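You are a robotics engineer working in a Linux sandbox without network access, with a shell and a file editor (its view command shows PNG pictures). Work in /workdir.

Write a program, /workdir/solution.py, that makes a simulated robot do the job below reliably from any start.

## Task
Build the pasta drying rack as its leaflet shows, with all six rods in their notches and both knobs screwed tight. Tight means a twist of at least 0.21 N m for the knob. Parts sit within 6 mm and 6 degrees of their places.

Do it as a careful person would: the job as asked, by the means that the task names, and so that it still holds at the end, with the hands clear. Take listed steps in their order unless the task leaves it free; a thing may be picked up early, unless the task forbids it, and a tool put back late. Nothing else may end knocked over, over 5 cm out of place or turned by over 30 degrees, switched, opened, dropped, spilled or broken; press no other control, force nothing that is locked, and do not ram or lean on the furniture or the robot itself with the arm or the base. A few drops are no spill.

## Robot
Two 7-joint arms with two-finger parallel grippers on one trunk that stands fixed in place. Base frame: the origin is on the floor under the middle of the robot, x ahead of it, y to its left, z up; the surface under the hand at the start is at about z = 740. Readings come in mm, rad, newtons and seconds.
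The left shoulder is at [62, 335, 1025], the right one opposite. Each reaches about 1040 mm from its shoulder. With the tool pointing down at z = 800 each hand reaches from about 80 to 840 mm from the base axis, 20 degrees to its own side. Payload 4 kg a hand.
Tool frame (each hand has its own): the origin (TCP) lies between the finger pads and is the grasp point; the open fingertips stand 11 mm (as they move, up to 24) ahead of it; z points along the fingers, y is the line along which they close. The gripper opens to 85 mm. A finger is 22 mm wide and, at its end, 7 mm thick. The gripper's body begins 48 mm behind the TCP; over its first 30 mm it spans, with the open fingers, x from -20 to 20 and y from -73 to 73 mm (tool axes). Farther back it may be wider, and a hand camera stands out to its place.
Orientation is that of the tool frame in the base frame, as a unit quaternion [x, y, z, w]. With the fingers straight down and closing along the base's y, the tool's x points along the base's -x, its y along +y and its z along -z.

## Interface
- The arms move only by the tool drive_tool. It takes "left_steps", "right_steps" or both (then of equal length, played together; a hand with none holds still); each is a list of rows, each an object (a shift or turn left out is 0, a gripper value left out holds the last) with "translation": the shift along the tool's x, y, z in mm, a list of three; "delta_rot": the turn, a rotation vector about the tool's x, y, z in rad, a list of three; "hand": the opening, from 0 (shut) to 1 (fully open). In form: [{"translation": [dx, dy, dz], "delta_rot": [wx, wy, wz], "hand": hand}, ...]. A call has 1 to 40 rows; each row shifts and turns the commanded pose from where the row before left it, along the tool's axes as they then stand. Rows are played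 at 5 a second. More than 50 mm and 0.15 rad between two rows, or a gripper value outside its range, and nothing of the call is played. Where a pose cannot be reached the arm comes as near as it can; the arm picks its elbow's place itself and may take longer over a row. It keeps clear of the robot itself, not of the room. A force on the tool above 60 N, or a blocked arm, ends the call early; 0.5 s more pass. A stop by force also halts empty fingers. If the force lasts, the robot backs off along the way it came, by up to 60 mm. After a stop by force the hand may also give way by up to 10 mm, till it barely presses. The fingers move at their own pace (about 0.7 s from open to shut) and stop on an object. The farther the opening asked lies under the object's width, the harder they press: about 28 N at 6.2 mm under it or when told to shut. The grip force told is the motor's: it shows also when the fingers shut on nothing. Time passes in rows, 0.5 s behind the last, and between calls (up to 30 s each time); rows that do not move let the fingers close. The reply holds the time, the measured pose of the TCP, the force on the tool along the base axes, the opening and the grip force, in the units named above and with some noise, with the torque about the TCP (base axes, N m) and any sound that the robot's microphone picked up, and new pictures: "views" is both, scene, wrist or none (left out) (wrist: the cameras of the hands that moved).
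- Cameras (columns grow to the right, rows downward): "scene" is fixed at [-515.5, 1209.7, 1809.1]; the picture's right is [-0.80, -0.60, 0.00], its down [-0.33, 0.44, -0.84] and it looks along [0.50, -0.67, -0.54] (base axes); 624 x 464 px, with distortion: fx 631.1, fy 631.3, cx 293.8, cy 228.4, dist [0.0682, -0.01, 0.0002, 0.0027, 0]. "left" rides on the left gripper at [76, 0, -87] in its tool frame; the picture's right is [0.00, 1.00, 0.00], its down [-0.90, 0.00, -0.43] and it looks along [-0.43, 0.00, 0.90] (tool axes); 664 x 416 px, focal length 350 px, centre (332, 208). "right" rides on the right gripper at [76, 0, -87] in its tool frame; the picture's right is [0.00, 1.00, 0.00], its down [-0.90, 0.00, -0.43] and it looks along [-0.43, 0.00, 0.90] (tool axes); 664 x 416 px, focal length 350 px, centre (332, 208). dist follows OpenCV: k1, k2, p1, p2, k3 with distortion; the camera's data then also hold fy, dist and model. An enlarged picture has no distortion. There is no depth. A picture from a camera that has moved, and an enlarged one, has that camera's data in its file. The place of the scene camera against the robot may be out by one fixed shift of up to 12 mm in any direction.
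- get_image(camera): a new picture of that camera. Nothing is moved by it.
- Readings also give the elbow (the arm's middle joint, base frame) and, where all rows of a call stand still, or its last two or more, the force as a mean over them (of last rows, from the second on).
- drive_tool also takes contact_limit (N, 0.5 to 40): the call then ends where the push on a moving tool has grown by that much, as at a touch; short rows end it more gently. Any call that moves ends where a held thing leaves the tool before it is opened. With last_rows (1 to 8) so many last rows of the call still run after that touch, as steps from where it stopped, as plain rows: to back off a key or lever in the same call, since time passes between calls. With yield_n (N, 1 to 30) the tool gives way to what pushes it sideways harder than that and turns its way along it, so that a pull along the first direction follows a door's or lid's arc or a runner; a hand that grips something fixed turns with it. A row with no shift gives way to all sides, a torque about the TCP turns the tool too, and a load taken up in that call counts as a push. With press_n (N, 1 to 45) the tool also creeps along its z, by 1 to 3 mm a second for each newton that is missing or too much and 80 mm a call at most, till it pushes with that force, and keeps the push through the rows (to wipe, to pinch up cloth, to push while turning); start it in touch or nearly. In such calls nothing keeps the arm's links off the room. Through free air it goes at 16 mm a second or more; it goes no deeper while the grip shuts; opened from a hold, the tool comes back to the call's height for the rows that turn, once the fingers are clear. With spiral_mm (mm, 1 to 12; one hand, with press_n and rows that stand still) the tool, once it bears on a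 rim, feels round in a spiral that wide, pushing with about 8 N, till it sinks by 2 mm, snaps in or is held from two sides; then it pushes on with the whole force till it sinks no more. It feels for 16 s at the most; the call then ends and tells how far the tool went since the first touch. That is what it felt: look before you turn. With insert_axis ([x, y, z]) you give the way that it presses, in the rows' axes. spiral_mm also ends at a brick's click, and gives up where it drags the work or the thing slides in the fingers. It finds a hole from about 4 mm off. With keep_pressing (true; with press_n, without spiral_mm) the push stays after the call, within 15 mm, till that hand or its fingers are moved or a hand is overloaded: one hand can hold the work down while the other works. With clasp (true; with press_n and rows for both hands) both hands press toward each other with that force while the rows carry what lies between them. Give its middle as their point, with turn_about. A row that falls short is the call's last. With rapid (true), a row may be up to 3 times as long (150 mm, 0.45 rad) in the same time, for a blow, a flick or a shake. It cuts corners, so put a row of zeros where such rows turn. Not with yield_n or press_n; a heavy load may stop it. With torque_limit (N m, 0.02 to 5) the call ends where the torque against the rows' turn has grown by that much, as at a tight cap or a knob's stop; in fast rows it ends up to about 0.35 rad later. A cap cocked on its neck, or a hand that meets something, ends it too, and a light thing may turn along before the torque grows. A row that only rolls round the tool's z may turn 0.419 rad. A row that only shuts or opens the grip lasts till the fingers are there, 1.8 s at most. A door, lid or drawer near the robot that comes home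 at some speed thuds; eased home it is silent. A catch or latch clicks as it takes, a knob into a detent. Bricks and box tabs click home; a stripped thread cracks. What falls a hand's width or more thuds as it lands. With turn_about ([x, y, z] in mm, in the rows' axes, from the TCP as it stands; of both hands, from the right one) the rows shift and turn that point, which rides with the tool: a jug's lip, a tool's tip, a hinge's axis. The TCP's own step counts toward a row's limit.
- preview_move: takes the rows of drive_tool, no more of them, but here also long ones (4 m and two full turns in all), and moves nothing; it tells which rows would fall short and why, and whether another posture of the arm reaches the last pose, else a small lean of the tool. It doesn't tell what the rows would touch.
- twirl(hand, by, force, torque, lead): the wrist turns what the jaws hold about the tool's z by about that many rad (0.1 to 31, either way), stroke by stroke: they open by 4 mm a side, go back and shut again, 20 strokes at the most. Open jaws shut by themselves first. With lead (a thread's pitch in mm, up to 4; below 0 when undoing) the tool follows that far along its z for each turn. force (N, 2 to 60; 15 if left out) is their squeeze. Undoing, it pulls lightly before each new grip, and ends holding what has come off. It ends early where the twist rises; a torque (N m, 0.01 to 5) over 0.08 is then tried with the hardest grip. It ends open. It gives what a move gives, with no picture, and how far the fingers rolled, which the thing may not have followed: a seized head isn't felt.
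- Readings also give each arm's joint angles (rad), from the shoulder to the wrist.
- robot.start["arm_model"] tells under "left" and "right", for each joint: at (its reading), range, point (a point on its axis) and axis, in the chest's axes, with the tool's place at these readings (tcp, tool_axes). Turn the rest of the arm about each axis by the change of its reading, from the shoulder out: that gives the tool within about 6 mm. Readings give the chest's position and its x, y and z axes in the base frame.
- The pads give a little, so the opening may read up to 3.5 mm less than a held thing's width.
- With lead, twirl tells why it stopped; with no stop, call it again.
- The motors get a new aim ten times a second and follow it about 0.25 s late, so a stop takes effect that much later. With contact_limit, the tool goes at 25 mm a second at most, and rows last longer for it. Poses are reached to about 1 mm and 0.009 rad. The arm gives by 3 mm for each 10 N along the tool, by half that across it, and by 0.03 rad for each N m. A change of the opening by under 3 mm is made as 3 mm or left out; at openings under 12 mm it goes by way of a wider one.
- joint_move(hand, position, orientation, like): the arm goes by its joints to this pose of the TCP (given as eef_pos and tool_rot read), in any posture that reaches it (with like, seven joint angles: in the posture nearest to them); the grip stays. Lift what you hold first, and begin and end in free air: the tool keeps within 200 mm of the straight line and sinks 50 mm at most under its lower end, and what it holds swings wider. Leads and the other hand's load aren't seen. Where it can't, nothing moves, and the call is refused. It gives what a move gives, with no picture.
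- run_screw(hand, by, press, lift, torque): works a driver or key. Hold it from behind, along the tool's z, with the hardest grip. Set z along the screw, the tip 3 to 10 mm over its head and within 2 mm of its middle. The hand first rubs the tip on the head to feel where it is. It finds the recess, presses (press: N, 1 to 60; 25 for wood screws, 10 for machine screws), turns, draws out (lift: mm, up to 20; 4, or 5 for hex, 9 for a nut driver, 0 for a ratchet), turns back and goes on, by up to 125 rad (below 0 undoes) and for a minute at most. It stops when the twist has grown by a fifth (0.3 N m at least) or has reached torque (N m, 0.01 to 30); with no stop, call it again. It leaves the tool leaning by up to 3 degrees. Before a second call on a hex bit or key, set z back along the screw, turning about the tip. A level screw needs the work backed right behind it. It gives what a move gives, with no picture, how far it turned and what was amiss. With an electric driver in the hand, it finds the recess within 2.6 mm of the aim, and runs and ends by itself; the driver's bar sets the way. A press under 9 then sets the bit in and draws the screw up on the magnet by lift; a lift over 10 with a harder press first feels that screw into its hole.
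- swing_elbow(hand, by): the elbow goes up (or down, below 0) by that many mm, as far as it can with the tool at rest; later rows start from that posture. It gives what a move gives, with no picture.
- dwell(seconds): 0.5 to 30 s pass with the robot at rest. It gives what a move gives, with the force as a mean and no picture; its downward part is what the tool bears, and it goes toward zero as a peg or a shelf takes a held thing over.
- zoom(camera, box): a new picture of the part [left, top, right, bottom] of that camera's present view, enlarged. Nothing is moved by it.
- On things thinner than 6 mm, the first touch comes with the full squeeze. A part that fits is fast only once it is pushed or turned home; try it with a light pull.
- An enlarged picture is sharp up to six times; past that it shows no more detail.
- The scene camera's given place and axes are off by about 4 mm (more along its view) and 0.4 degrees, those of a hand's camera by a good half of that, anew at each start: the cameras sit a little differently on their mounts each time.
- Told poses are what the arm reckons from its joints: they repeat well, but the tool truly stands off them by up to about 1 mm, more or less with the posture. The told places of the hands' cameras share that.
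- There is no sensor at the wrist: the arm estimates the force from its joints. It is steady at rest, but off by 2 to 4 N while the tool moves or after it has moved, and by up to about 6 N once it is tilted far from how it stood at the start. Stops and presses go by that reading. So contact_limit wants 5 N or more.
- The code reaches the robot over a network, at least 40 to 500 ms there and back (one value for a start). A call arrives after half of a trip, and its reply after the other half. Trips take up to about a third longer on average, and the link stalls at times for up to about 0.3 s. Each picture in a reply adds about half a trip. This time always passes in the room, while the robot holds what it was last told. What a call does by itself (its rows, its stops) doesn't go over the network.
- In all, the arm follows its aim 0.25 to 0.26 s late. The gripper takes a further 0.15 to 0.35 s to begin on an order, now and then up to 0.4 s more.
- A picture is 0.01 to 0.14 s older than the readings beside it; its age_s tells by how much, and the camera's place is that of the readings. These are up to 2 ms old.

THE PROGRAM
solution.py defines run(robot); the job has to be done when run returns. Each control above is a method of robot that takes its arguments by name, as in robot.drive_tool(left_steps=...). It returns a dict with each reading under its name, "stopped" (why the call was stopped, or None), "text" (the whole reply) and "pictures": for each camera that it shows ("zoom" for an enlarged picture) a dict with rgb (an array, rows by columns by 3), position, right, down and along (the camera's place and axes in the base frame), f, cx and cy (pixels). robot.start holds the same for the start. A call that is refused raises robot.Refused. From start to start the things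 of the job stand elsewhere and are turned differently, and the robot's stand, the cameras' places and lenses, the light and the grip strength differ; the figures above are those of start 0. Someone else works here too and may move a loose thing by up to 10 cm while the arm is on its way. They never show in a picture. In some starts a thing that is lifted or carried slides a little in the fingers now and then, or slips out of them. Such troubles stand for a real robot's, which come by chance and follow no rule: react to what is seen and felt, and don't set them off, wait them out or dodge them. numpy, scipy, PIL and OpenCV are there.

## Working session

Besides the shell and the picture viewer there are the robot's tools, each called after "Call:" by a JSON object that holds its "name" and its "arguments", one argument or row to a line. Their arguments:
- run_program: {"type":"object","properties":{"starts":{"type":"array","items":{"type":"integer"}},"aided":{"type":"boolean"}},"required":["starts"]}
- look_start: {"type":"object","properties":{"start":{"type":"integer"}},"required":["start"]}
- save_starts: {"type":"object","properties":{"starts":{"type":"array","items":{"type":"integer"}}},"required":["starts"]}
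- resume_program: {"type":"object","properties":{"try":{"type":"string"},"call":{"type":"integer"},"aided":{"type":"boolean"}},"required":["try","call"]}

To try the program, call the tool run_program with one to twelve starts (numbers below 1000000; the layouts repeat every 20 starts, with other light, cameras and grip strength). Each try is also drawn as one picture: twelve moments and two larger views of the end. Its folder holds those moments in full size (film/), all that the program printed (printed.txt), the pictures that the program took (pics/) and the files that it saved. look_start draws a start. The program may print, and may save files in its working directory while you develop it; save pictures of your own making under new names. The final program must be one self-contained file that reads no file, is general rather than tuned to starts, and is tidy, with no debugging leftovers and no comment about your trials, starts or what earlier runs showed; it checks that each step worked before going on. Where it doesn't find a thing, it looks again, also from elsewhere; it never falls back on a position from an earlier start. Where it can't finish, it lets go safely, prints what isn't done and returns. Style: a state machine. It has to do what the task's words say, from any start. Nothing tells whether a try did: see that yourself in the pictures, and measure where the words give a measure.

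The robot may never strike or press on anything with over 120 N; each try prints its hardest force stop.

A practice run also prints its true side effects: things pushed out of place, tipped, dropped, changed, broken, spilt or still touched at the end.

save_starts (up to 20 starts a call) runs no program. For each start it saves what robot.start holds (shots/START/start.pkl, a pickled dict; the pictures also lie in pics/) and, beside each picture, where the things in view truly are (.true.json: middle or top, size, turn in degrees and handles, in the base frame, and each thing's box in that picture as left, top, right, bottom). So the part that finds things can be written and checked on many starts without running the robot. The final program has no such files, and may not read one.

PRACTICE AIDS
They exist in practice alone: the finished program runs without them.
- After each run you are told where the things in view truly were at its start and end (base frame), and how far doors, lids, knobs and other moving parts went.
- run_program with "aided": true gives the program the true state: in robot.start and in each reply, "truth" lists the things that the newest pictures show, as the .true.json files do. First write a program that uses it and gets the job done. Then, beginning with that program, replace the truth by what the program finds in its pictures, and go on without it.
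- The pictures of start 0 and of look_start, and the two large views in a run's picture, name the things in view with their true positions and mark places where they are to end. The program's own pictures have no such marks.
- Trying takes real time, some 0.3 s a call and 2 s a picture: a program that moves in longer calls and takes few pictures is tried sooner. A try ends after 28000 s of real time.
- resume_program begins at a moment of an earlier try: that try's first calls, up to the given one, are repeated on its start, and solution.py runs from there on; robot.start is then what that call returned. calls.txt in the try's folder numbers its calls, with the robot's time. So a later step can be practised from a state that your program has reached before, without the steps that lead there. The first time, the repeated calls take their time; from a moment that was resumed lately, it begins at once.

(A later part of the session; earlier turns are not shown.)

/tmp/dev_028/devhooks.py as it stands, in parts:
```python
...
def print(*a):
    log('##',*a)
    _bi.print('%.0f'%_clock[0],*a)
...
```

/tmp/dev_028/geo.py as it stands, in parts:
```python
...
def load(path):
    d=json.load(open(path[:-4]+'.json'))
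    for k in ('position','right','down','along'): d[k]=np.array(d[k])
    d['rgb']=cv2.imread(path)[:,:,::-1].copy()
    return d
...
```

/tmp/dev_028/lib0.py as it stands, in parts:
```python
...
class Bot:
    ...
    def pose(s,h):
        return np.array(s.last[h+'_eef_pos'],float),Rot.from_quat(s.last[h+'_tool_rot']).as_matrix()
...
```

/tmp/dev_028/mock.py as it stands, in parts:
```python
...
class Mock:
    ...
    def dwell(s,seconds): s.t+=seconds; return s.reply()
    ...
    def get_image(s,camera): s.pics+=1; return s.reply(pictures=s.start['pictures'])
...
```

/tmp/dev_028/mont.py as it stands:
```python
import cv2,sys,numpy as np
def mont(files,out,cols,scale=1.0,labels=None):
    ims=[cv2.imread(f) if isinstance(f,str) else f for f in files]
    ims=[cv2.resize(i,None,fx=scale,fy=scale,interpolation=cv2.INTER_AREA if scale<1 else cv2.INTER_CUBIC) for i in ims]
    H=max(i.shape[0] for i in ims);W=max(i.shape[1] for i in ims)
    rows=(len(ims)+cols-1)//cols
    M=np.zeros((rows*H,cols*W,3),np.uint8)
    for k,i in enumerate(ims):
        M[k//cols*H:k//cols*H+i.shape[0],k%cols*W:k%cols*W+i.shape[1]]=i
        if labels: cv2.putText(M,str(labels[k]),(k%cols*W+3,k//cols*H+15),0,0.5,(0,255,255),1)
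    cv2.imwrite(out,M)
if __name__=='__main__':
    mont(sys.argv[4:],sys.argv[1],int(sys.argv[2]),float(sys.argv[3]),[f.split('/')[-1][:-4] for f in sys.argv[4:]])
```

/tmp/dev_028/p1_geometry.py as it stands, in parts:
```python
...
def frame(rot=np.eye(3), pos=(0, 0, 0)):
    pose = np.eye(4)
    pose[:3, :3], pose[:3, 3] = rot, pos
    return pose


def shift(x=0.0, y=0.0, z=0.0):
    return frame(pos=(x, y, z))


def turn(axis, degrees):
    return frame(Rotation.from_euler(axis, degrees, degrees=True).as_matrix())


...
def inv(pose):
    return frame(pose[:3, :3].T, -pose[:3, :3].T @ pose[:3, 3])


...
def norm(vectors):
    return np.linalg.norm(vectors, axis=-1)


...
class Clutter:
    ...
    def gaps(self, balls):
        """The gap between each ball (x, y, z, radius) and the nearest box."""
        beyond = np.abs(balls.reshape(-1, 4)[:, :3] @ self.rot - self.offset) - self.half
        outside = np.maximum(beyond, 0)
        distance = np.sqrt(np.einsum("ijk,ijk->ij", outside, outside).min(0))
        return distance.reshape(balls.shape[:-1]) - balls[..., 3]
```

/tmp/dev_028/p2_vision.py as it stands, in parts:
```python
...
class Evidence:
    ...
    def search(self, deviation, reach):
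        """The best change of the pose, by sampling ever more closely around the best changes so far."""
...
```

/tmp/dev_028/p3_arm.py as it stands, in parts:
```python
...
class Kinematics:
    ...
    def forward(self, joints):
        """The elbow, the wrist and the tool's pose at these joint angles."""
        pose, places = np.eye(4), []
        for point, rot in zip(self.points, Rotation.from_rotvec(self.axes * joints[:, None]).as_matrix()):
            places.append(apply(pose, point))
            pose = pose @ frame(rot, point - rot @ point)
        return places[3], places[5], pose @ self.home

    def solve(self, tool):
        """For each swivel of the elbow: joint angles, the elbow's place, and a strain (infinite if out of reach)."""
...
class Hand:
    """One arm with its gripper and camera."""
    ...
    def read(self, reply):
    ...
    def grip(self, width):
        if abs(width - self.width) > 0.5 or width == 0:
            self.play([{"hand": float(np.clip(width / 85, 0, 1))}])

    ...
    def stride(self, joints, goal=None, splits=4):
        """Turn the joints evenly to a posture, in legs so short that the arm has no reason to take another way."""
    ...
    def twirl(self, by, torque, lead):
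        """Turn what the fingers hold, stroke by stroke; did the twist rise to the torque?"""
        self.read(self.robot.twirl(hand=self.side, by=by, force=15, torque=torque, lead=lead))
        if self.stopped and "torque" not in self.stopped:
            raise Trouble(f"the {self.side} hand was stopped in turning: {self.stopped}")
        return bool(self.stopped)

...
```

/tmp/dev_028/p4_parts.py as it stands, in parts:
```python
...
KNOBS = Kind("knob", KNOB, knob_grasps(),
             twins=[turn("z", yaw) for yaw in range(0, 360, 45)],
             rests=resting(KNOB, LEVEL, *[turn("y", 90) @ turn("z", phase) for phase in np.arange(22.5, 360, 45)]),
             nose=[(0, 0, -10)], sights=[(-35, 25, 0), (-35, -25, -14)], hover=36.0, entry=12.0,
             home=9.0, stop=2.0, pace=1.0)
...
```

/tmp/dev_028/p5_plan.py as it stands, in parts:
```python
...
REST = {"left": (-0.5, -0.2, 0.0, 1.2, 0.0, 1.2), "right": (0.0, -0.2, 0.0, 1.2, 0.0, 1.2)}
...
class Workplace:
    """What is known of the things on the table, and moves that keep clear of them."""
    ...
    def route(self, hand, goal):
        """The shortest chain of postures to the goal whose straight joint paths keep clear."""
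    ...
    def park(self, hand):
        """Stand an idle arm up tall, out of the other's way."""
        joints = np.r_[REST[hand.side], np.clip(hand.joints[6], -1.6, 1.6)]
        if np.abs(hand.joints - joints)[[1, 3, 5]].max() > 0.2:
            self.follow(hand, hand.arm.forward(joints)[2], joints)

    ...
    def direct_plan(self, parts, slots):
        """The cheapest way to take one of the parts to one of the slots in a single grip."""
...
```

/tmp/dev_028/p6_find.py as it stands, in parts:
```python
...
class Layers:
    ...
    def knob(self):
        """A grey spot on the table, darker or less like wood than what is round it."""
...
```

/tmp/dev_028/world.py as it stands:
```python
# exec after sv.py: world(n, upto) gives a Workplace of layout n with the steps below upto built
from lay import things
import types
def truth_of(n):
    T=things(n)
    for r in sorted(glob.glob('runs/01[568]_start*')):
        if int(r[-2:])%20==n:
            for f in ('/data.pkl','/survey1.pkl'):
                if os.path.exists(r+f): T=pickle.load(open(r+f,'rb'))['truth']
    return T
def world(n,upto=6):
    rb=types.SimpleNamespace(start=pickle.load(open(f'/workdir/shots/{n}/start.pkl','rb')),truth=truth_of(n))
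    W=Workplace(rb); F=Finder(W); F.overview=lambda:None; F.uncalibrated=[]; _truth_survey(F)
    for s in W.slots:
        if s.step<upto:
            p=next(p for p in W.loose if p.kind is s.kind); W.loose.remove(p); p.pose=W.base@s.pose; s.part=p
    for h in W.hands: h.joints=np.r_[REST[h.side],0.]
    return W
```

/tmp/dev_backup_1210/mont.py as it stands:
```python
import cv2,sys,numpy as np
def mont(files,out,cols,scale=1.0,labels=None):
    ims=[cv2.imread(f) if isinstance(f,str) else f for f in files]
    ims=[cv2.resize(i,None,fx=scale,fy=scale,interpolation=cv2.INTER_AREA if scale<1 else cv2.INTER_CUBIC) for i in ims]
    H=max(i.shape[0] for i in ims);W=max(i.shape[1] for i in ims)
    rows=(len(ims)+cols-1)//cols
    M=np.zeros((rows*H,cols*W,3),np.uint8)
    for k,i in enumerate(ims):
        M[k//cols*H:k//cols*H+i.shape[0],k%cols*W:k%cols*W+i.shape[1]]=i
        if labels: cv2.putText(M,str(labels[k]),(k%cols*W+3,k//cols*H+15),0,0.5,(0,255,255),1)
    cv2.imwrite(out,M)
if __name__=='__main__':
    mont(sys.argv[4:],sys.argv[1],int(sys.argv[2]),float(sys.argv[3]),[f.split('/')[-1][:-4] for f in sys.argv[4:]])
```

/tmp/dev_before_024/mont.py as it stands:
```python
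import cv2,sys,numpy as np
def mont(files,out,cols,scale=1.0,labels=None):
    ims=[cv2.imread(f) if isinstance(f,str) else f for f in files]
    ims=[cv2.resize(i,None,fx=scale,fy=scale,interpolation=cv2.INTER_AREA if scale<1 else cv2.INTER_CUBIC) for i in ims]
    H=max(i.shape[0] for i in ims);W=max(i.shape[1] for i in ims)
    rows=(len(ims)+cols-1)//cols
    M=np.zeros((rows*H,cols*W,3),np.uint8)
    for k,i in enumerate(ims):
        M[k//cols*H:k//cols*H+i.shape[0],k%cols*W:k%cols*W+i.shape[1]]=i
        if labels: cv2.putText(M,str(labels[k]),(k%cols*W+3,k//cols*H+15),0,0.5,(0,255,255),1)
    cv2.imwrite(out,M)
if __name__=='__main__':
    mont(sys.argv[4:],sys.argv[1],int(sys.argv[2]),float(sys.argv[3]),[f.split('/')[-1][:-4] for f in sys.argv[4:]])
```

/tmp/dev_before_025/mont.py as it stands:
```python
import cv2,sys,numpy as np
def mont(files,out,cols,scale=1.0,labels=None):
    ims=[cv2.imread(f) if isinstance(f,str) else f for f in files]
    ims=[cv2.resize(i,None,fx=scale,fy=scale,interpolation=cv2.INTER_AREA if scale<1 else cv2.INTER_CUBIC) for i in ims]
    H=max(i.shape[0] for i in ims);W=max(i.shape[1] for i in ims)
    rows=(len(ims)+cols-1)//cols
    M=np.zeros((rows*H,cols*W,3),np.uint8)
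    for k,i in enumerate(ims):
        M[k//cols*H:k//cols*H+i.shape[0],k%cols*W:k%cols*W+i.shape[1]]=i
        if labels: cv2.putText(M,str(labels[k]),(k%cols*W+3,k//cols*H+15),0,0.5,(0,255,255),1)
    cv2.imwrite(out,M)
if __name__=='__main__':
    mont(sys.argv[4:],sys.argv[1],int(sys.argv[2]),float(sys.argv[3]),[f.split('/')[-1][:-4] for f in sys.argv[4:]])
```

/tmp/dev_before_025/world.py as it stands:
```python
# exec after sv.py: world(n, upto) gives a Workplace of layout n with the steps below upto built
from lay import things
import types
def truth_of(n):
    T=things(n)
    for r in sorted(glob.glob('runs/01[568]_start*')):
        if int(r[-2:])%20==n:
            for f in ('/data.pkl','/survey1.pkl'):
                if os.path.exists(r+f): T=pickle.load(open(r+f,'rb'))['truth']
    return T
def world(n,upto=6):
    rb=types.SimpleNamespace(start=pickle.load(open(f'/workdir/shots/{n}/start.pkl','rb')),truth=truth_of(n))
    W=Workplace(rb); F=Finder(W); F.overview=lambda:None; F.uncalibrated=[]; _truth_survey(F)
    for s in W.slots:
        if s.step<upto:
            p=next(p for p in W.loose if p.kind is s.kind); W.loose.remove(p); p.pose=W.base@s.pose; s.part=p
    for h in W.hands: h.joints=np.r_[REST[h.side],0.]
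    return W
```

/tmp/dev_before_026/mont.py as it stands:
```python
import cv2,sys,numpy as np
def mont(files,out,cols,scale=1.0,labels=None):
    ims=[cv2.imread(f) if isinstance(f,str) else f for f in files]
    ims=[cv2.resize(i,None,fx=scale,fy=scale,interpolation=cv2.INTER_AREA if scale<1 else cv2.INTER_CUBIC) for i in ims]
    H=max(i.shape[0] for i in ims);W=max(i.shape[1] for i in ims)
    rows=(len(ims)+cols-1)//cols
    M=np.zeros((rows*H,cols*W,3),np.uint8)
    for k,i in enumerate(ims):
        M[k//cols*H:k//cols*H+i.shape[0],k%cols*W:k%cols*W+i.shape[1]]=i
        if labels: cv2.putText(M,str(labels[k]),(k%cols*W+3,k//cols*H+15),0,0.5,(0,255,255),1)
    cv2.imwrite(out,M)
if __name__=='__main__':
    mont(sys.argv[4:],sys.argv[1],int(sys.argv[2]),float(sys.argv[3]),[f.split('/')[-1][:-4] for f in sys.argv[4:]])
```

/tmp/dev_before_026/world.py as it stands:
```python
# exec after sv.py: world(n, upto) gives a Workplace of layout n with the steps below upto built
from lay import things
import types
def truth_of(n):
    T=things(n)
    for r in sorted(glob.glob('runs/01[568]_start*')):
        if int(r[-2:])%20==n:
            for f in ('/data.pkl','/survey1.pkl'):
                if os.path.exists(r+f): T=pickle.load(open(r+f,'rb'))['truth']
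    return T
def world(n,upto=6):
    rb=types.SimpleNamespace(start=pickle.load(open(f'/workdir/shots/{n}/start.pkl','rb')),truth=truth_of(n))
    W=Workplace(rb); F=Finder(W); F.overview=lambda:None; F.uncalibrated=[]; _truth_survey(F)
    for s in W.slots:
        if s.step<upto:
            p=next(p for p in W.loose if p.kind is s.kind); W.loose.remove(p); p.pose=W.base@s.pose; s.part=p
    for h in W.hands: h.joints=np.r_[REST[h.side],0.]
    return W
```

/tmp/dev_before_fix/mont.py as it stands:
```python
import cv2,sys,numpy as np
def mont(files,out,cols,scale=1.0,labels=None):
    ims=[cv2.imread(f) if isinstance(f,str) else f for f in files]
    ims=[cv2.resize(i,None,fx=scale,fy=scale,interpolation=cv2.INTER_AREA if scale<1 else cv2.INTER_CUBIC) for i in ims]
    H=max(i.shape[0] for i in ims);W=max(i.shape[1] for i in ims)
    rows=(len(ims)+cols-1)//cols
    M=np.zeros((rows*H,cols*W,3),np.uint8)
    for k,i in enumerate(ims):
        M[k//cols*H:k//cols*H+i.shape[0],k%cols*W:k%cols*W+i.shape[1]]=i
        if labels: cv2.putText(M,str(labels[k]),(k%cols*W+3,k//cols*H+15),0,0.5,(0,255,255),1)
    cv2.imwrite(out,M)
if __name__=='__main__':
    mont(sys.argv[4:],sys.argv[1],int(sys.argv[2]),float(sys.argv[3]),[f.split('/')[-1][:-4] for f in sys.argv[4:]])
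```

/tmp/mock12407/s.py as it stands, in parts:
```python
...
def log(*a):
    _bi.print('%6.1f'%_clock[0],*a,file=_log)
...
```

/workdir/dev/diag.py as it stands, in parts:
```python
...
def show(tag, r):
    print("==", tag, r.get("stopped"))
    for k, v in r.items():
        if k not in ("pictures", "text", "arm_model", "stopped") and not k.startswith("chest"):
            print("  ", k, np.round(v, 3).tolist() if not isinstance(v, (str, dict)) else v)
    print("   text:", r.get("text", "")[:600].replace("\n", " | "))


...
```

```bash
cd /workdir; python3 dev/mont.py /tmp/m.png 2 1 runs/030_start165/diag_scene.png runs/030_start165/diag_right.png runs/030_start165/diag_left.png; cat runs/030_start165/pics/885_right.json | tr -d ' \n'; grep -h "force stop\|passed its limit" runs/0*/printed.txt | cut -c1-160 | sort | uniq -c
```

```text
{"position":[106.7,-522.8,1739.9],"right":[-0.0139,-0.758,-0.6521],"down":[-0.3064,0.624,-0.7188],"along":[0.9518,0.1898,-0.241],"f":349.9,"cx":332.0,"cy":208.0,"age_s":0.022}      1    stopped (right hand) the force on the tool passed its limit at 60 N (the readings are from after the stop); the commanded pose is now the measured one
      1 == start stopped (right hand): the force on the tool passed its limit at 60 N (the readings are from after the stop); the commanded pose is now the measured one
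      1 APPROACH: the right arm was stopped: stopped (right hand): the force on the tool passed its limit at 60 N (the readings are from after the stop); the commanded 
```

View /tmp/m.png

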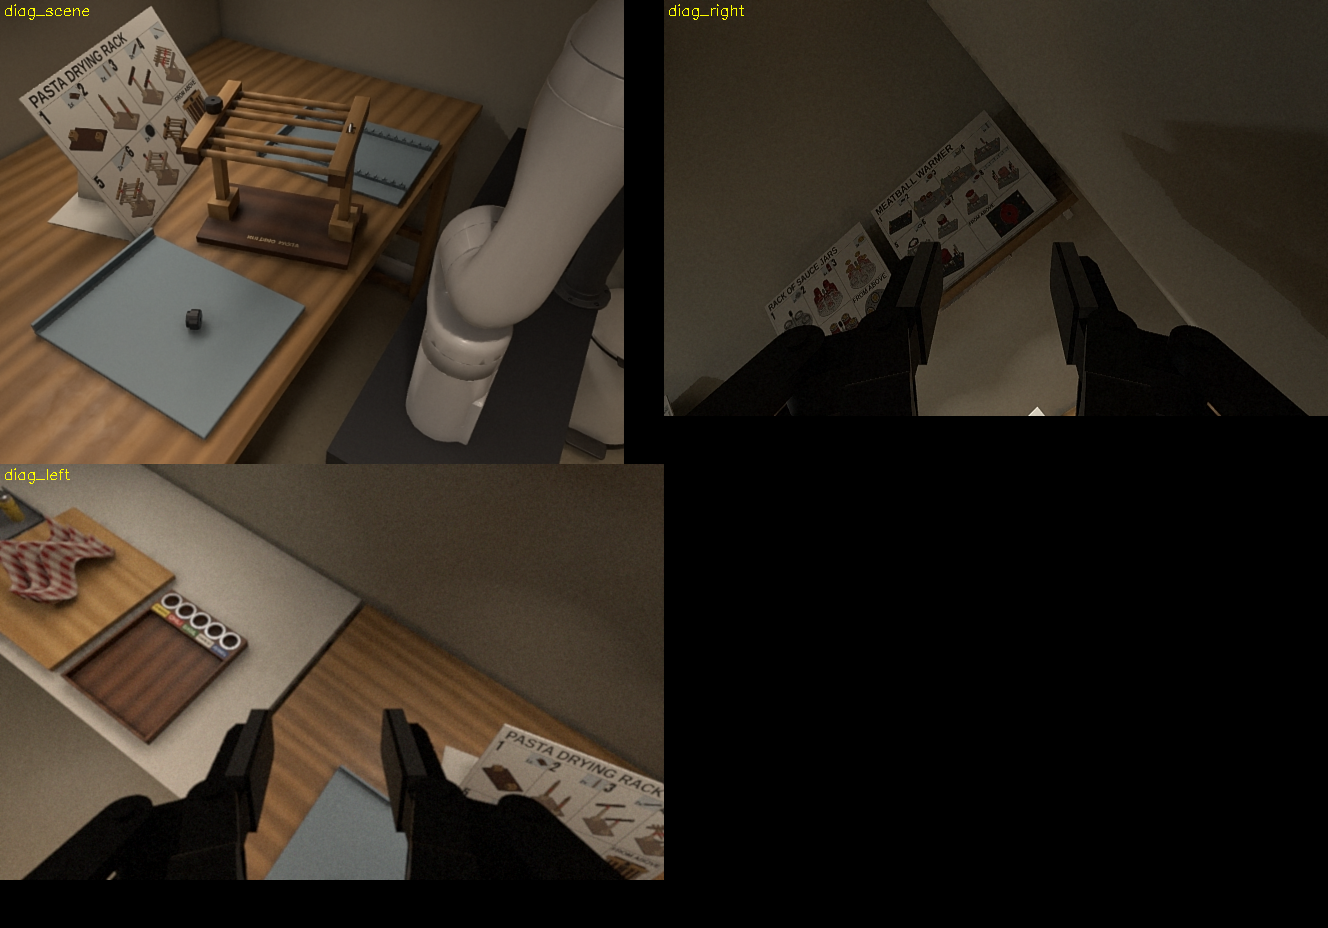

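```bash
cd /workdir; export OMP_NUM_THREADS=1; python3 - <<'EOF'
import glob,re
n=0;big=[];slow=[]
for f in sorted(glob.glob('runs/02[1-7]_start*/log.txt')):
    L=open(f).read().split('\n')
    for i,l in enumerate(L):
        m=re.search(r'jump (\w+) (\[.*?\]) (\[.*?\]) dq ([\d.]+) dt ([\d.]+)',l)
        if m:
            n+=1
            if float(m[4])>0.25: big.append((f,l))
            if float(m[5])>5.5: slow.append((f,l))
print(n,len(big),len(slow))
for f,l in big[:40]: print(f[5:18],l)
print()
import random
for f,l in slow[:15]: print(f[5:18],l)
EOF
grep -h -i "rolled\|stroke" runs/026_start128/log.txt | cut -c1-330 | head -12; cat dev/jobhooks.py | head -60
```

```text
11271 5 349
021_start60/l 1164.8   jump right [284.0, -205.3, 926.1] [120.8, 11.9, 171.3] dq 0.37 dt 3.3
021_start65/l   14.8   jump right [473.2, -298.9, 1090.8] [15.0, -22.1, 180.0] dq 0.46 dt 4.0
023_start74/l  444.7   jump left [515.7, 294.8, 1123.2] [76.1, 4.7, 150.7] dq 0.28 dt 5.0
026_start129/  522.2   jump left [498.9, 295.9, 1218.3] [-112.6, 9.1, -154.6] dq 0.26 dt 2.3
026_start129/ 1765.1   jump left [463.6, 177.8, 1106.7] [46.3, -3.2, 154.2] dq 0.31 dt 3.2

021_start56/l   71.4   jump left [464.3, 291.3, 987.1] [-73.5, -7.6, -173.1] dq 0.07 dt 12.9
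021_start56/l  129.1   jump right [424.3, 58.5, 916.4] [123.8, 1.3, 179.9] dq 0.02 dt 5.7
021_start56/l  472.3   jump left [578.9, 384.4, 991.8] [62.1, 8.1, -180.0] dq 0.02 dt 6.1
021_start56/l  572.8   jump right [497.7, -255.9, 1106.3] [7.6, -21.3, 174.7] dq 0.07 dt 6.3
021_start56/l  825.3   jump left [313.5, -186.8, 1017.7] [-91.6, -15.1, -172.1] dq 0.01 dt 7.1
021_start56/l  898.3   jump left [351.3, -186.2, 1023.0] [-91.6, -14.6, -171.2] dq 0.03 dt 6.2
021_start56/l 1205.6   jump left [310.0, 88.9, 1170.9] [15.0, -22.0, 180.0] dq 0.15 dt 5.7
021_start56/l 1516.5   jump left [470.3, 469.0, 871.9] [43.4, -12.0, 168.3] dq 0.03 dt 17.3
021_start56/l 1578.2   jump left [505.1, 191.9, 1140.5] [-37.1, 0.3, 179.2] dq 0.01 dt 5.8
021_start57/l   70.9   jump left [466.9, 231.0, 1002.3] [-82.7, -3.2, -165.6] dq 0.01 dt 11.8
021_start57/l  243.6   jump left [389.1, -73.7, 1160.5] [178.2, 49.9, -179.9] dq 0.01 dt 6.0
021_start57/l 1143.5   jump left [320.0, 379.1, 865.8] [-114.8, -17.5, 164.8] dq 0.01 dt 14.8
021_start57/l 1877.2   jump left [295.2, -2.7, 1116.0] [-120.8, 11.9, -171.3] dq 0.08 dt 5.7
021_start57/l 2185.9   jump left [130.5, 692.1, 955.1] [80.6, -5.1, -179.1] dq 0.07 dt 7.9
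021_start57/l 2753.0   jump left [91.7, 685.4, 962.2] [69.6, -2.0, 173.1] dq 0.04 dt 8.2
1373.7    >> right fingers rolled: 9.425 | strokes: 4
1423.7    >> right fingers rolled: 9.425 | strokes: 4
1474.3    >> right fingers rolled: 9.425 | strokes: 4
1525.7    >> right fingers rolled: 9.425 | strokes: 4
1734.1    >> left fingers rolled: 9.425 | strokes: 4
1784.0    >> left fingers rolled: 9.425 | strokes: 4
1835.5    >> left fingers rolled: 9.425 | strokes: 4
1885.9    >> left fingers rolled: 9.425 | strokes: 4


_calls=[0]
class _Spy:
    def __init__(self,robot): self._r=robot; self.truth=list(robot.start.get('truth',[]))
    def __getattr__(self,name):
        f=getattr(self._r,name)
        if name in('start','Refused'): return f
        def g(**k):
            _calls[0]+=1; r=f(**k)
            if r.get('truth'):
                for t in r['truth']:
                    self.truth=[o for o in self.truth if not(o['name']==t['name'] and norm(np.subtract(o['centre'],t['centre']))<8)]+[t]
            return r
        return g
def _state(job):
    for h in getattr(job,'place',job).hands: h.reply=None
    import io
    class Pk(_pk.Pickler):
        def persistent_id(s,o):
            if o is job.robot: return ('robot',)
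            if isinstance(o,Kind): return ('kind',KINDS.index(o))
            if isinstance(o,Grasp) and any(o in k.grasps for k in KINDS): return ('grasp',)+[(i,k.grasps.index(o)) for i,k in enumerate(KINDS) if o in k.grasps][0]
            if isinstance(o,View): return ('none',)
            if isinstance(o,Shape) and o in _SH.values(): return ('shape',[k for k in _SH if _SH[k] is o][0])
            if isinstance(o,type) and o.__name__ in _CL: return ('class',o.__name__)
    b=io.BytesIO(); Pk(b).dump(job); return b.getvalue()
_SH={k:v for k,v in globals().items() if isinstance(v,Shape)}
_CL={c.__name__:c for c in (Shape,Job,Workplace,Finder,Hand,Kinematics,Part,Slot,Tray,Plan,Access,Grasp)}
def _restore(data,robot):
    import io
    class Up(_pk.Unpickler):
        def persistent_load(s,p):
            return {'robot':lambda:robot,'kind':lambda:KINDS[p[1]],'grasp':lambda:KINDS[p[1]].grasps[p[2]],'none':lambda:None,'shape':lambda:_SH[p[1]],'class':lambda:_CL[p[1]]}[p[0]]()
    return Up(io.BytesIO(data)).load()
def _wrap(name):
    f=getattr(Job,name)
    def g(self):
        p=self.plan
        log('STATE',name,'call',_calls[0],*([p.part.kind.name,p.pick.hand.side,'tilt %d/%d'%tuple(angle((a.pose@a.pose[:0].sum() if 0 else a.pose@a.grasp.tool)[:3,2],-UP) for a in(p.pick,p.put)),show(p.part.pose),'->',show(p.put.pose)] if name=='approach' else []))
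        open('s%04d_%s.pkl'%(_calls[0],name),'wb').write(_state(self))
        return f(self)
    setattr(Job,name,g)
for _s in State:
    if hasattr(Job,_s.name.lower()): _wrap(_s.name.lower())
def _truth_trays(T,W):
    out=[Tray(shift(*t['centre'][:2],750)@turn('z',t['yaw']+90),CRADLES if 'rod' in t['name'] else RIM) for t in T if 'board' in t['name']]
    if not any(t.fence is RIM for t in out):
        p=min([p for p in W.loose if p.kind is POSTS],key=lambda p:p.pose[1,3]).pose
        out.append(Tray(shift(*p[:2,3],750)@turn('z',heading(p[:3,2]))@shift(-27,100),RIM))
    if not any(t.fence is CRADLES for t in out):
        p=max([p for p in W.loose if p.kind is KEEPERS],key=lambda p:p.pose[0,3]).pose
        out.append(Tray(shift(*p[:2,3],750)@turn('z',heading(p[:3,0]*np.sign(p[0,0])))@shift(-133.3,0),CRADLES))
    return out
def _truth_survey(self):
    W=self.place; views=self.overview(); T=W.robot.truth; W.loose=[]
    for t in T:
        c=shift(*t['centre'])@turn('z',t['yaw']); n=t['name']
        if n=='rack base': W.base=shift(*t['centre'][:2],794)@turn('z',t['yaw'])
        elif 'leaflet' in n: W.leaflet=shift(*t['centre'][:2],740)@turn('z',t['yaw'])@shift(0,-96,0)@turn('x',-29)
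```

```bash
cd /workdir; cat dev/sv.py | head -50; cat dev/mock.py | head -120
```

```text
import glob,time,os
os.makedirs('/tmp/sv%d'%os.getpid(),exist_ok=True); os.chdir('/tmp/sv%d'%os.getpid())
for f in sorted(glob.glob('/workdir/dev/p[1-7]_*.py'))+['/workdir/dev/'+x for x in('devhooks.py','jobhooks.py','dbg.py')]: exec(open(f).read())
os.chdir('/workdir'); print=_bi.print
sys.path.insert(0,'dev'); from mont import mont
def R(key): return sorted(glob.glob('runs/'+key))[-1]
def survey_data(r,k=1):
    D=pickle.load(open(f'{r}/survey{k}.pkl','rb')); V=[]
    for n,c in D['views']: v=loadview(r,n); v.camera=c; V.append(v)
    return D,V
def tpose(t):
    c=shift(*t['centre'])@turn('z',t['yaw']); n=t['name']
    return {'post':(POST,c@turn('x',90)),'notched arm':(ARM,c),'rod':(ROD,c@turn('z',90)@turn('x',90)),'keeper strip':(KEEPER,c),'knob':(KNOB,c),'rack base':(BASE,c@shift(z=27)),'rod board':(BOARD,c@turn('z',90)@shift(z=-3)),'post board':(BOARD,c@turn('z',90)@shift(z=-3))}.get(n)
# offline kinematic dry run: mock.py starts...
import sys,os,pickle,glob,time,numpy as np
sys.path.insert(0,'/workdir/dev'); from lay import things
src=''.join(open(f).read() for f in sorted(glob.glob('/workdir/dev/p[0-9]_*.py'))+['/workdir/dev/devhooks.py','/workdir/dev/jobhooks.py'])
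d=f'/tmp/mock{os.getpid()}'; os.makedirs(d,exist_ok=True); os.chdir(d); open('s.py','w').write(src)
exec(compile(src,d+'/s.py','exec'))
class Fit:
    def __init__(s,views,shape,guess,dev,screens=()): s.pose=guess; s.support=1; s.length=500; s.information=np.eye(6); s.shape=shape
    def merit(s): return 1
    gain=merit
calibrate=lambda h,v,s,p,d:p
Finder.survey=_truth_survey
levelled=lambda v,f,s:f
refit=lambda v,p,s:Fit(v,p.kind.shape,p.pose,0)
def _insp(s,p):
    log('inspect',len(s.close_views(p.corners,220))); p.sure=True; return True
Finder.inspect=_insp
_JOB=[None]; _ji=Job.__init__
def _ji2(s,r): _ji(s,r); _JOB[0]=s
Job.__init__=_ji2
class Mock:
    class Refused(Exception): pass
    def __init__(s,n):
        s.start=pickle.load(open(f'/workdir/shots/{n}/start.pkl','rb')); s.start['truth']=things(n); s.t=0; s.calls=0; s.pics=0
        chest=frame(np.array(s.start['chest axes']).T,s.start['chest position'])
        s.k={h:Kinematics(s.start['arm_model'][h],chest) for h in('left','right')}
        s.q={h:np.array(s.start[h+'_joint angles']) for h in s.k}; s.T={h:s.k[h].forward(s.q[h])[2] for h in s.k}; s.w={h:85 for h in s.k}
    def reply(s,**k):
        s.calls+=1; s.t+=0.3; r=dict(stopped=None,text='',clock=s.t,pictures={}); r.update(k)
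        for h in s.k: r.update({h+'_tool_rot':Rotation.from_matrix(s.T[h][:3,:3]).as_quat(),h+'_eef_pos':s.T[h][:3,3],h+'_joint angles':s.q[h],h+'_grip_width':s.w[h],h+'_finger_force':0,h+'_contact_force':[0,0,0],h+'_torque':[0,0,0]})
        return r
    def dwell(s,seconds): s.t+=seconds; return s.reply()
    def joint_move(s,hand,position,orientation,like):
        s.t+=np.abs(s.q[hand]-like).max()/0.33+0.5; s.q[hand]=np.array(like); s.T[hand]=frame(Rotation.from_quat(orientation).as_matrix(),position); return s.reply()
    def drive_tool(s,left_steps=None,right_steps=None,**o):
        h='left' if left_steps else 'right'; rows=left_steps or right_steps; s.t+=0.5+0.2*len(rows)
        for r in rows:
            assert norm(r.get('translation',[0,0,0]))<=50
            s.T[h]=s.T[h]@twist(np.r_[r.get('translation',[0,0,0]),r.get('delta_rot',[0,0,0])])
            if 'hand' in r: s.w[h]=r['hand']*85 or _JOB[0].plan.pick.grasp.width
            q,_,c=s.k[h].solve(s.T[h]); ch=np.where(np.isfinite(c),np.abs(q-s.q[h]).max(1),np.inf)
            if 'translation' not in r: pass
            elif ch.min()>0.6: _bi.print('  !! drive out of reach',h,show(s.T[h]),sys._getframe(5).f_code.co_name,sys._getframe(6).f_code.co_name)
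            else: s.q[h]=q[np.argmin(ch)]
        return s.reply()
    def twirl(s,hand,by,**k): s.t+=30; s.w[hand]=45; return s.reply(stopped='torque')
    def get_image(s,camera): s.pics+=1; return s.reply(pictures=s.start['pictures'])
    def zoom(s,camera,box): s.pics+=1; return s.reply(pictures={'zoom':s.start['pictures'][camera]})
_pk.dump=lambda *a:None; _state=lambda j:b''
if os.environ.get('PATCH'): exec(open('/workdir/'+os.environ['PATCH']).read())
for n in map(int,sys.argv[1:]):
    m=Mock(n); t=time.time(); run(m); _bi.print(n,'sim %.0f s, calls %d, pics %d, real %.0f s, built %d'%(m.t,m.calls,m.pics,time.time()-t,len(_JOB[0].place.built)),d,flush=True)
```

```bash
cd /workdir; export OMP_NUM_THREADS=1; cat > /tmp/t165.py <<'EOF'
import sys
exec(open('/workdir/dev/sv.py').read()); exec(open('/workdir/dev/world.py').read())
W=world(5,9); 
ks=[s for s in W.slots if s.kind is KNOBS]
print([s.part.pose[:3,3] for s in ks]); 
slot=min(ks,key=lambda s:s.part.pose[0,3]); knob=slot.part; slot.part=None; W.loose=[knob]
print(KNOBS.rests)
R_=W.hands[1]
print('room', [b for b in W.room.__dict__.keys()])
stop=np.array([-0.562, -0.375, 0.876, 0.883, -1.241, 1.559, -0.03])
print('signs',R_.arm.signs, 'at stop', show(R_.arm.forward(stop)[2]))
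R_.width=41
print('gap at stop',W.gaps(R_,[stop]))
for rest in KNOBS.rests:
  if abs(rest[2,2])>0.5: continue
  for yaw in (-60,30,120,210):
    knob.pose=shift(430,400,750)@turn('z',yaw)@rest
    p=W.direct_plan([knob],[slot])
    if not p: print(yaw,'none'); continue
    a=p.pick; h=a.hand
    print(yaw,h.side,a.joints,show(a.pose@a.grasp.tool))
    for j7 in (-1.6,0,1.6):
        h.joints=np.r_[REST[h.side],j7]
        tool=shift(*a.door)@a.pose@a.grasp.tool
        o,_,s=h.arm.solve(tool); goal=o[np.argmin(np.where(np.isfinite(s),norm(o-a.joints),np.inf))]
        try: ch=W.route(h,goal)
        except Blocked: print('  blocked'); continue
        print('  j7',j7)
        for q in ch: print('     ',q,show(h.arm.forward(q)[2]),W.gaps(h,[q]))
EOF
python3 /tmp/t165.py
```

```text
[array([554.98, 158.62, 980.  ]), array([335.02,  91.38, 980.  ])]
[array([[ 1.,  0.,  0.,  0.],
       [ 0.,  1.,  0.,  0.],
       [ 0.,  0.,  1., 10.],
       [ 0.,  0.,  0.,  1.]]), array([[ 0.  , -0.  ,  1.  ,  0.  ],
       [ 0.38,  0.92,  0.  ,  0.  ],
       [-0.92,  0.38,  0.  , 15.  ],
       [ 0.  ,  0.  ,  0.  ,  1.  ]]), array([[ 0.  , -0.  ,  1.  ,  0.  ],
       [ 0.92,  0.38,  0.  ,  0.  ],
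       [-0.38,  0.92,  0.  , 15.  ],
       [ 0.  ,  0.  ,  0.  ,  1.  ]]), array([[-0.  , -0.  ,  1.  ,  0.  ],
       [ 0.92, -0.38,  0.  ,  0.  ],
       [ 0.38,  0.92,  0.  , 15.  ],
       [ 0.  ,  0.  ,  0.  ,  1.  ]]), array([[-0.  , -0.  ,  1.  ,  0.  ],
       [ 0.38, -0.92,  0.  ,  0.  ],
       [ 0.92,  0.38,  0.  , 15.  ],
       [ 0.  ,  0.  ,  0.  ,  1.  ]]), array([[-0.  ,  0.  ,  1.  ,  0.  ],
       [-0.38, -0.92,  0.  ,  0.  ],
       [ 0.92, -0.38,  0.  , 15.  ],
       [ 0.  ,  0.  ,  0.  ,  1.  ]]), array([[-0.  ,  0.  ,  1.  ,  0.  ],
       [-0.92, -0.38,  0.  ,  0.  ],
       [ 0.38, -0.92,  0.  , 15.  ],
       [ 0.  ,  0.  ,  0.  ,  1.  ]]), array([[ 0.  ,  0.  ,  1.  ,  0.  ],
       [-0.92,  0.38,  0.  ,  0.  ],
       [-0.38, -0.92,  0.  , 15.  ],
       [ 0.  ,  0.  ,  0.  ,  1.  ]]), array([[ 0.  ,  0.  ,  1.  ,  0.  ],
       [-0.38,  0.92,  0.  ,  0.  ],
       [-0.92, -0.38,  0.  , 15.  ],
       [ 0.  ,  0.  ,  0.  ,  1.  ]])]
room ['name', 'boxes', 'drums', 'edges', 'walls']
signs [ 1.  1. -1.  1. -1.  1. -1.] at stop [203.47, -483.2, 1690.85] [-101.86, -48.73, -82.1]
gap at stop [-22.]
-60 none
30 none
120 none
210 none
-60 none
30 none
120 none
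210 none
-60 none
30 none
120 none
210 none
-60 none
30 none
120 none
210 none
-60 none
30 none
120 none
210 none
-60 none
30 none
120 none
210 none
-60 none
30 none
120 none
210 none
-60 none
30 none
120 none
210 none
```

```bash
cd /workdir; export OMP_NUM_THREADS=1; cat > /tmp/t165.py <<'EOF'
import sys,json
exec(open('/workdir/dev/sv.py').read()); exec(open('/workdir/dev/world.py').read())
W=world(5,9); 
ks=[s for s in W.slots if s.kind is KNOBS]
slot=min(ks,key=lambda s:s.part.pose[0,3]); knob=slot.part; slot.part=None; W.loose=[knob]
knob.pose=shift(430,400,750)@turn('z',-60)@KNOBS.rests[1]
h=W.hands[1]; h.width=41
for n in (948,951,962,968):
    f=glob.glob(f'runs/028_start165/pics/{n}_*.json')[0]; j=json.load(open(f))
    cam=frame(Rotation.from_matrix(np.c_[j['right'],j['down'],j['along']]).as_matrix(),j['position']); print(n,show(cam@inv(h.mount)))
j=json.load(open('runs/028_start165/pics/948_zoom.json'))
tool=frame(Rotation.from_matrix(np.c_[j['right'],j['down'],j['along']]).as_matrix(),j['position'])@inv(h.mount)
o,_,s=h.arm.solve(tool)
for k in np.argsort(s)[:4]:
  if not np.isfinite(s[k]): continue
  goal=o[k]; print('goal',goal,s[k],W.gaps(h,[goal]))
  for j7 in (-1.6,1.6):
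        h.joints=np.r_[REST[h.side],j7]
        try: ch=W.route(h,goal)
        except Blocked: print('  blocked'); continue
        print('  j7',j7)
        for q in ch: print('     ',q,show(h.arm.forward(q)[2]),W.gaps(h,[q]))
EOF
python3 /tmp/t165.py
```

```text
948 [412.58, 390.6, 845.08] [31.27, -58.98, 178.57]
951 [429.67, 360.19, 860.28] [31.28, -58.97, 178.57]
962 [413.67, 389.83, 844.68] [22.6, -59.24, -171.35]
968 [422.18, 394.14, 895.22] [-142.71, 29.8, 179.71]
goal [ 1.46  1.1   0.2   1.24  1.45  0.58 -2.1 ] 0.23465055152554168 [30.68]
  j7 -1.6
      [ 0.  -0.2  0.   1.2  0.   1.2 -1.6] [491.31, -328.35, 1424.84] [-90.97, 1.35, -126.06] [75.92]
      [ 0.  -0.5  0.   0.4  0.   1.2 -1.6] [102.88, -328.51, 1847.24] [-89.22, 1.49, -63.02] [75.76]
      [ 1.46  1.1   0.2   1.24  1.45  0.58 -2.1 ] [411.61, 391.79, 842.72] [31.34, -58.98, 178.54] [30.68]
  j7 1.6
      [ 0.  -0.2  0.   1.2  0.   1.2  1.6] [491.31, -328.35, 1424.84] [91.0, 1.36, 126.06] [109.01]
      [ 0.  -0.8  0.   0.8  0.   1.2  1.6] [46.79, -328.53, 1744.45] [89.41, 1.56, 68.75] [108.91]
      [ 1.46  1.1   0.2   1.24  1.45  0.58 -2.1 ] [411.61, 391.79, 842.72] [31.34, -58.98, 178.54] [30.68]
goal [ 1.37  1.09 -0.    1.24  1.59  0.7  -2.11] 0.2525701969958584 [35.25]
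  j7 -1.6
      [ 0.  -0.2  0.   1.2  0.   1.2 -1.6] [491.31, -328.35, 1424.84] [-90.97, 1.35, -126.06] [75.92]
      [ 0.  -0.5  0.   0.4  0.   1.2 -1.6] [102.88, -328.51, 1847.24] [-89.22, 1.49, -63.02] [75.76]
      [ 1.37  1.09 -0.    1.24  1.59  0.7  -2.11] [411.27, 390.78, 844.93] [31.34, -58.98, 178.54] [35.25]
  j7 1.6
      [ 0.  -0.2  0.   1.2  0.   1.2  1.6] [491.31, -328.35, 1424.84] [91.0, 1.36, 126.06] [109.01]
      [ 0.  -0.8  0.   0.8  0.   1.2  1.6] [46.79, -328.53, 1744.45] [89.41, 1.56, 68.75] [108.91]
      [ 1.37  1.09 -0.    1.24  1.59  0.7  -2.11] [411.27, 390.78, 844.93] [31.34, -58.98, 178.54] [35.25]
goal [ 1.56  1.12  0.39  1.24  1.28  0.47 -2.05] 0.2670685493408091 [26.98]
  j7 -1.6
      [ 0.  -0.2  0.   1.2  0.   1.2 -1.6] [491.31, -328.35, 1424.84] [-90.97, 1.35, -126.06] [75.92]
      [ 0.  -0.5  0.   0.4  0.   1.2 -1.6] [102.88, -328.51, 1847.24] [-89.22, 1.49, -63.02] [75.76]
      [ 1.56  1.12  0.39  1.24  1.28  0.47 -2.05] [412.2, 392.68, 840.56] [31.34, -58.98, 178.54] [26.98]
  j7 1.6
      [ 0.  -0.2  0.   1.2  0.   1.2  1.6] [491.31, -328.35, 1424.84] [91.0, 1.36, 126.06] [109.01]
      [ 0.  -0.8  0.   0.8  0.   1.2  1.6] [46.79, -328.53, 1744.45] [89.41, 1.56, 68.75] [108.91]
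      [ 1.56  1.12  0.39  1.24  1.28  0.47 -2.05] [412.2, 392.68, 840.56] [31.34, -58.98, 178.54] [26.98]
goal [ 1.27  1.1  -0.2   1.24  1.71  0.81 -2.1 ] 0.31707460282868405 [36.15]
  j7 -1.6
      [ 0.  -0.2  0.   1.2  0.   1.2 -1.6] [491.31, -328.35, 1424.84] [-90.97, 1.35, -126.06] [75.92]
      [ 1.27  1.1  -0.2   0.64  1.71  0.81 -2.1 ] [485.04, 496.96, 1130.53] [-42.1, -63.8, -107.18] [51.46]
      [ 1.27  1.1  -0.2   1.24  1.71  0.81 -2.1 ] [411.21, 389.73, 847.15] [31.34, -58.98, 178.54] [36.15]
  j7 1.6
      [ 0.  -0.2  0.   1.2  0.   1.2  1.6] [491.31, -328.35, 1424.84] [91.0, 1.36, 126.06] [109.01]
      [ 1.27  1.1  -0.2   0.64  1.71  0.81 -2.1 ] [485.04, 496.96, 1130.53] [-42.1, -63.8, -107.18] [51.46]
      [ 1.27  1.1  -0.2   1.24  1.71  0.81 -2.1 ] [411.21, 389.73, 847.15] [31.34, -58.98, 178.54] [36.15]
```

```bash
cd /workdir; cat > solution.py <<'EOF'
import numpy as np
from PIL import Image


def run(robot):
    def show(tag, r):
        print(tag, r["clock"], r["stopped"], np.round(r["right_joint angles"], 2), r["right_elbow"], r["right_eef_pos"],
              r["right_grip_width"], r["right_contact_force"], r["right_torque"], r.get("fingers rolled"), r.get("strokes"))
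    r = robot.twirl(hand="right", by=3 * np.pi, force=15, torque=0.3, lead=1.0)
    show("twirl", r)
    print(r["text"][-400:])
    show("dwell", robot.dwell(seconds=0.5))
    for cam in ("scene", "right"):
        Image.fromarray(np.asarray(robot.get_image(camera=cam)["pictures"][cam]["rgb"])).save(f"diag_{cam}.png")
EOF
```

```text
(no output)
```

Call:
{"name": "resume_program", "arguments": {
  "try": "028_start160",
  "call": 910
}}

```text
start 160: the program ran to its end; ended at 1355 s after 4 calls; force stops 0; side effects: rack knob1 is still touched; picture: runs/031_start160/film.png
truly, at the start (base frame, mm): rack base middle [403.0, 39.0, 767.0], turned -166.0 degrees; post middle [446.0, 255.0, 764.0], turned 90.0 degrees; notched arm middle [449.0, 385.0, 761.0], turned -90.0 degrees; keeper strip middle [497.0, -256.0, 763.0], turned 177.0 degrees; post middle [446.0, 317.0, 764.0], turned 90.0 degrees; notched arm middle [435.0, 463.0, 761.0], turned 71.0 degrees; keeper strip middle [542.0, -258.0, 763.0], turned 177.0 degrees; rod middle [268.0, -246.0, 764.0], turned -93.0 degrees; rod middle [305.0, -247.0, 764.0], turned -93.0 degrees; rod middle [342.0, -249.0, 764.0], turned -93.0 degrees; rod middle [379.0, -251.0, 764.0], turned -93.0 degrees; rod middle [416.0, -253.0, 764.0], turned -93.0 degrees; rod middle [453.0, -254.0, 764.0], turned -93.0 degrees; knob middle [265.0, 431.0, 760.0], turned -77.0 degrees; knob middle [245.0, 215.0, 752.0], turned 122.0 degrees; rod board middle [409.0, -252.0, 753.0], turned -93.0 degrees
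truly, at the end (base frame, mm): rack base middle [403.0, 39.0, 767.0], turned -166.0 degrees; post middle [514.0, 67.0, 870.0], turned 14.0 degrees; notched arm middle [291.0, 11.0, 950.0], turned 14.0 degrees; keeper strip middle [291.0, 11.0, 966.0], turned -166.0 degrees; post middle [291.0, 11.0, 871.0], turned -166.0 degrees; notched arm middle [514.0, 67.0, 949.0], turned -166.0 degrees; keeper strip middle [514.0, 67.0, 965.0], turned 14.0 degrees; rod middle [410.0, 12.0, 953.0], turned -166.0 degrees; rod middle [418.0, -21.0, 953.0], turned -166.0 degrees; rod middle [388.0, 99.0, 954.0], turned -166.0 degrees; rod middle [427.0, -53.0, 953.0], turned -166.0 degrees; rod middle [379.0, 132.0, 954.0], turned 14.0 degrees; rod middle [396.0, 67.0, 954.0], turned 14.0 degrees; knob middle [265.0, 431.0, 760.0], turned -77.0 degrees; knob middle [291.0, 11.0, 986.0], turned -116.0 degrees; rod board middle [407.0, -252.0, 753.0], turned -93.0 degrees
twirl 1353.6 the arm was blocked (forearm on the robot's body); the commanded pose is now the measured one [ 1.88  0.65  1.53  1.69 -0.66  1.46 -3.04] [-7.0, -79.0, 1355.8] [290.1, 10.0, 1005.2] 31.9 [-0.1, 0.4, 1.2] [-0.18, -0.04, -0.08] 3.84 3
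, 1.457, -3.042]
right_elbow: [-7.0, -79.0, 1355.8]
the right forearm leant on something, up to 55 N
chest position: [-0.0, 0.2, 1024.7]
chest axes: [[1.0, 0.0, 0.0], [0.0, 1.0, 0.0], [0.0, 0.0, 1.0]]
hardest press of base, trunk or arm so far: 44 N
stops so far: 1
stopped: the arm was blocked (forearm on the robot's body); the commanded pose is now the measured one
fingers rolled: 3.84
strokes: 3
dwell 1354.7 None [ 1.88  0.65  1.53  1.69 -0.66  1.46 -3.04] [-7.0, -79.0, 1355.8] [290.1, 10.1, 1005.2] 31.9 [0.1, 0.5, 1.1] [-0.21, -0.02, -0.08] None None
```

```bash
cd /workdir; cat > dev/e165.py <<'EOF'


def run(robot):
    W = Workplace(robot); h = W.hands[1]
    jump = Hand.jump
    def jump2(self, goal, joints):
        t = _clock[0]; before = self.joints
        try: jump(self, goal, joints)
        except robot.Refused as e:
            print('   refused', joints, str(e)[:150]); raise
        finally:
            if self.side == 'right': print('   leg', joints, '->', self.joints, 'dt %.1f' % (_clock[0] - t), self.stopped, [l for l in self.text.split('\n') if not l.startswith(('left_','right_','clock','chest'))])
    Hand.jump = jump2
    W.park(W.hands[0]); W.park(h); h.grip(41)
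    goal = np.array([1.46, 1.0, 0.2, 1.24, 1.45, 0.58, -2.1])
    for j7, mid in ((-1.6, (0, -0.5, 0, 0.4, 0, 1.2)), (1.6, (0, -0.8, 0, 0.8, 0, 1.2)), (0.0, (0, -0.8, 0, 0.8, 0, 1.2)), (0.0, (0, -0.5, 0, 0.4, 0, 1.2))):
        print('variant', j7, mid)
        try:
            h.stride(np.r_[REST['right'], j7])
            h.stride(np.r_[mid, j7])
            h.stride(goal)
        except Exception as e:
            print('trouble', e)
        h.stride(goal - (0, 0.6, 0, 0.4, 0, 0, 0))
        h.stride(np.r_[REST['right'], -1.0])
EOF
cat dev/p[0-5]_*.py dev/devhooks.py dev/e165.py > solution.py
```

```text
(no output)
```

Call:
{"name": "run_program", "arguments": {
  "starts": [165],
  "aided": true
}}

```text
start 165: the program crashed; ended at 105 s after 33 calls; force stops 2, the hardest at 60 N; side effects: none; picture: runs/032_start165/film.png
truly, at the start (base frame, mm): rack base middle [445.0, 125.0, 767.0], turned -163.0 degrees; post middle [496.0, 305.0, 764.0], turned 90.0 degrees; notched arm middle [499.0, 435.0, 761.0], turned -90.0 degrees; keeper strip middle [541.0, -162.0, 763.0], turned -178.0 degrees; post middle [496.0, 367.0, 764.0], turned 90.0 degrees; notched arm middle [545.0, 523.0, 761.0], turned -68.0 degrees; keeper strip middle [586.0, -160.0, 763.0], turned -178.0 degrees; rod middle [312.0, -171.0, 764.0], turned -88.0 degrees; rod middle [349.0, -170.0, 764.0], turned -88.0 degrees; rod middle [386.0, -168.0, 764.0], turned -88.0 degrees; rod middle [423.0, -167.0, 764.0], turned -88.0 degrees; rod middle [460.0, -165.0, 764.0], turned -88.0 degrees; rod middle [497.0, -164.0, 764.0], turned -88.0 degrees; knob middle [285.0, 299.0, 755.0], turned -84.0 degrees; knob middle [366.0, 522.0, 760.0], turned -76.0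 degrees; pasta rack leaflet middle [787.0, 122.0, 873.0], turned -76.0 degrees
truly, at the end (base frame, mm): rack base middle [445.0, 125.0, 767.0], turned -163.0 degrees; post middle [496.0, 305.0, 764.0], turned 90.0 degrees; notched arm middle [499.0, 435.0, 761.0], turned -90.0 degrees; keeper strip middle [541.0, -162.0, 763.0], turned -178.0 degrees; post middle [496.0, 367.0, 764.0], turned 90.0 degrees; notched arm middle [545.0, 523.0, 761.0], turned -68.0 degrees; keeper strip middle [586.0, -160.0, 763.0], turned -178.0 degrees; rod middle [312.0, -171.0, 764.0], turned -88.0 degrees; rod middle [349.0, -170.0, 764.0], turned -88.0 degrees; rod middle [386.0, -168.0, 764.0], turned -88.0 degrees; rod middle [423.0, -167.0, 764.0], turned -88.0 degrees; rod middle [460.0, -165.0, 764.0], turned -88.0 degrees; rod middle [497.0, -164.0, 764.0], turned -88.0 degrees; knob middle [285.0, 299.0, 755.0], turned -84.0 degrees; knob middle [366.0, 522.0, 760.0], turned -76.0 degrees
ht hand): the force on the tool passed its limit at 60 N (the readings are from after the stop); the commanded pose is now the measured one ['stops so far: 1, the hardest at 60 N', 'stopped (right hand): the force on the tool passed its limit at 60 N (the readings are from after the stop); the commanded pose is now the measured one']
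103 trouble the right arm was stopped: stopped (right hand): the force on the tool passed its limit at 60 N (the readings are from after the stop); the commanded pose is now the measured one
105    leg [-0.01 -0.14  0.75  0.86 -0.57  1.33 -0.5 ] -> [-0.65 -0.36  0.81  0.89 -1.19  1.52  0.03] dt 1.8 stopped (right hand): the force on the tool passed its limit at 60 N (the readings are from after the stop); the commanded pose is now the measured one ['stops so far: 2, the hardest at 60 N', 'stopped (right hand): the force on the tool passed its limit at 60 N (the readings are from after the stop); the commanded pose is now the measured one']
Traceback (most recent call last):
  File "solution.py", line 1490, in run
    h.stride(goal - (0, 0.6, 0, 0.4, 0, 0, 0))
    ~~~~~~~~^^^^^^^^^^^^^^^^^^^^^^^^^^^^^^^^^^
  File "solution.py", line 701, in stride
    self.stride(max(middles, key=self.arm.is_regular), None, splits - 1)
    ~~~~~~~~~~~^^^^^^^^^^^^^^^^^^^^^^^^^^^^^^^^^^^^^^^^^^^^^^^^^^^^^^^^^
  File "solution.py", line 701, in stride
    self.stride(max(middles, key=self.arm.is_regular), None, splits - 1)
    ~~~~~~~~~~~^^^^^^^^^^^^^^^^^^^^^^^^^^^^^^^^^^^^^^^^^^^^^^^^^^^^^^^^^
  File "solution.py", line 696, in stride
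    return self.jump(self.arm.forward(joints)[2] if goal is None else goal, joints)
           ~~~~~~~~~^^^^^^^^^^^^^^^^^^^^^^^^^^^^^^^^^^^^^^^^^^^^^^^^^^^^^^^^^^^^^^^
  File "solution.py", line 1474, in jump2
    try: jump(self, goal, joints)
         ~~~~^^^^^^^^^^^^^^^^^^^^
  File "solution.py", line 1449, in _jump2
    t=_clock[0]; _jump(self,goal,joints)
                 ~~~~~^^^^^^^^^^^^^^^^^^
  File "solution.py", line 690, in jump
    raise Trouble(f"the {self.side} arm was stopped: {self.stopped}")
<run_path>.Trouble: the right arm was stopped: stopped (right hand): the force on the tool passed its limit at 60 N (the readings are from after the stop); the commanded pose is now the measured one
```

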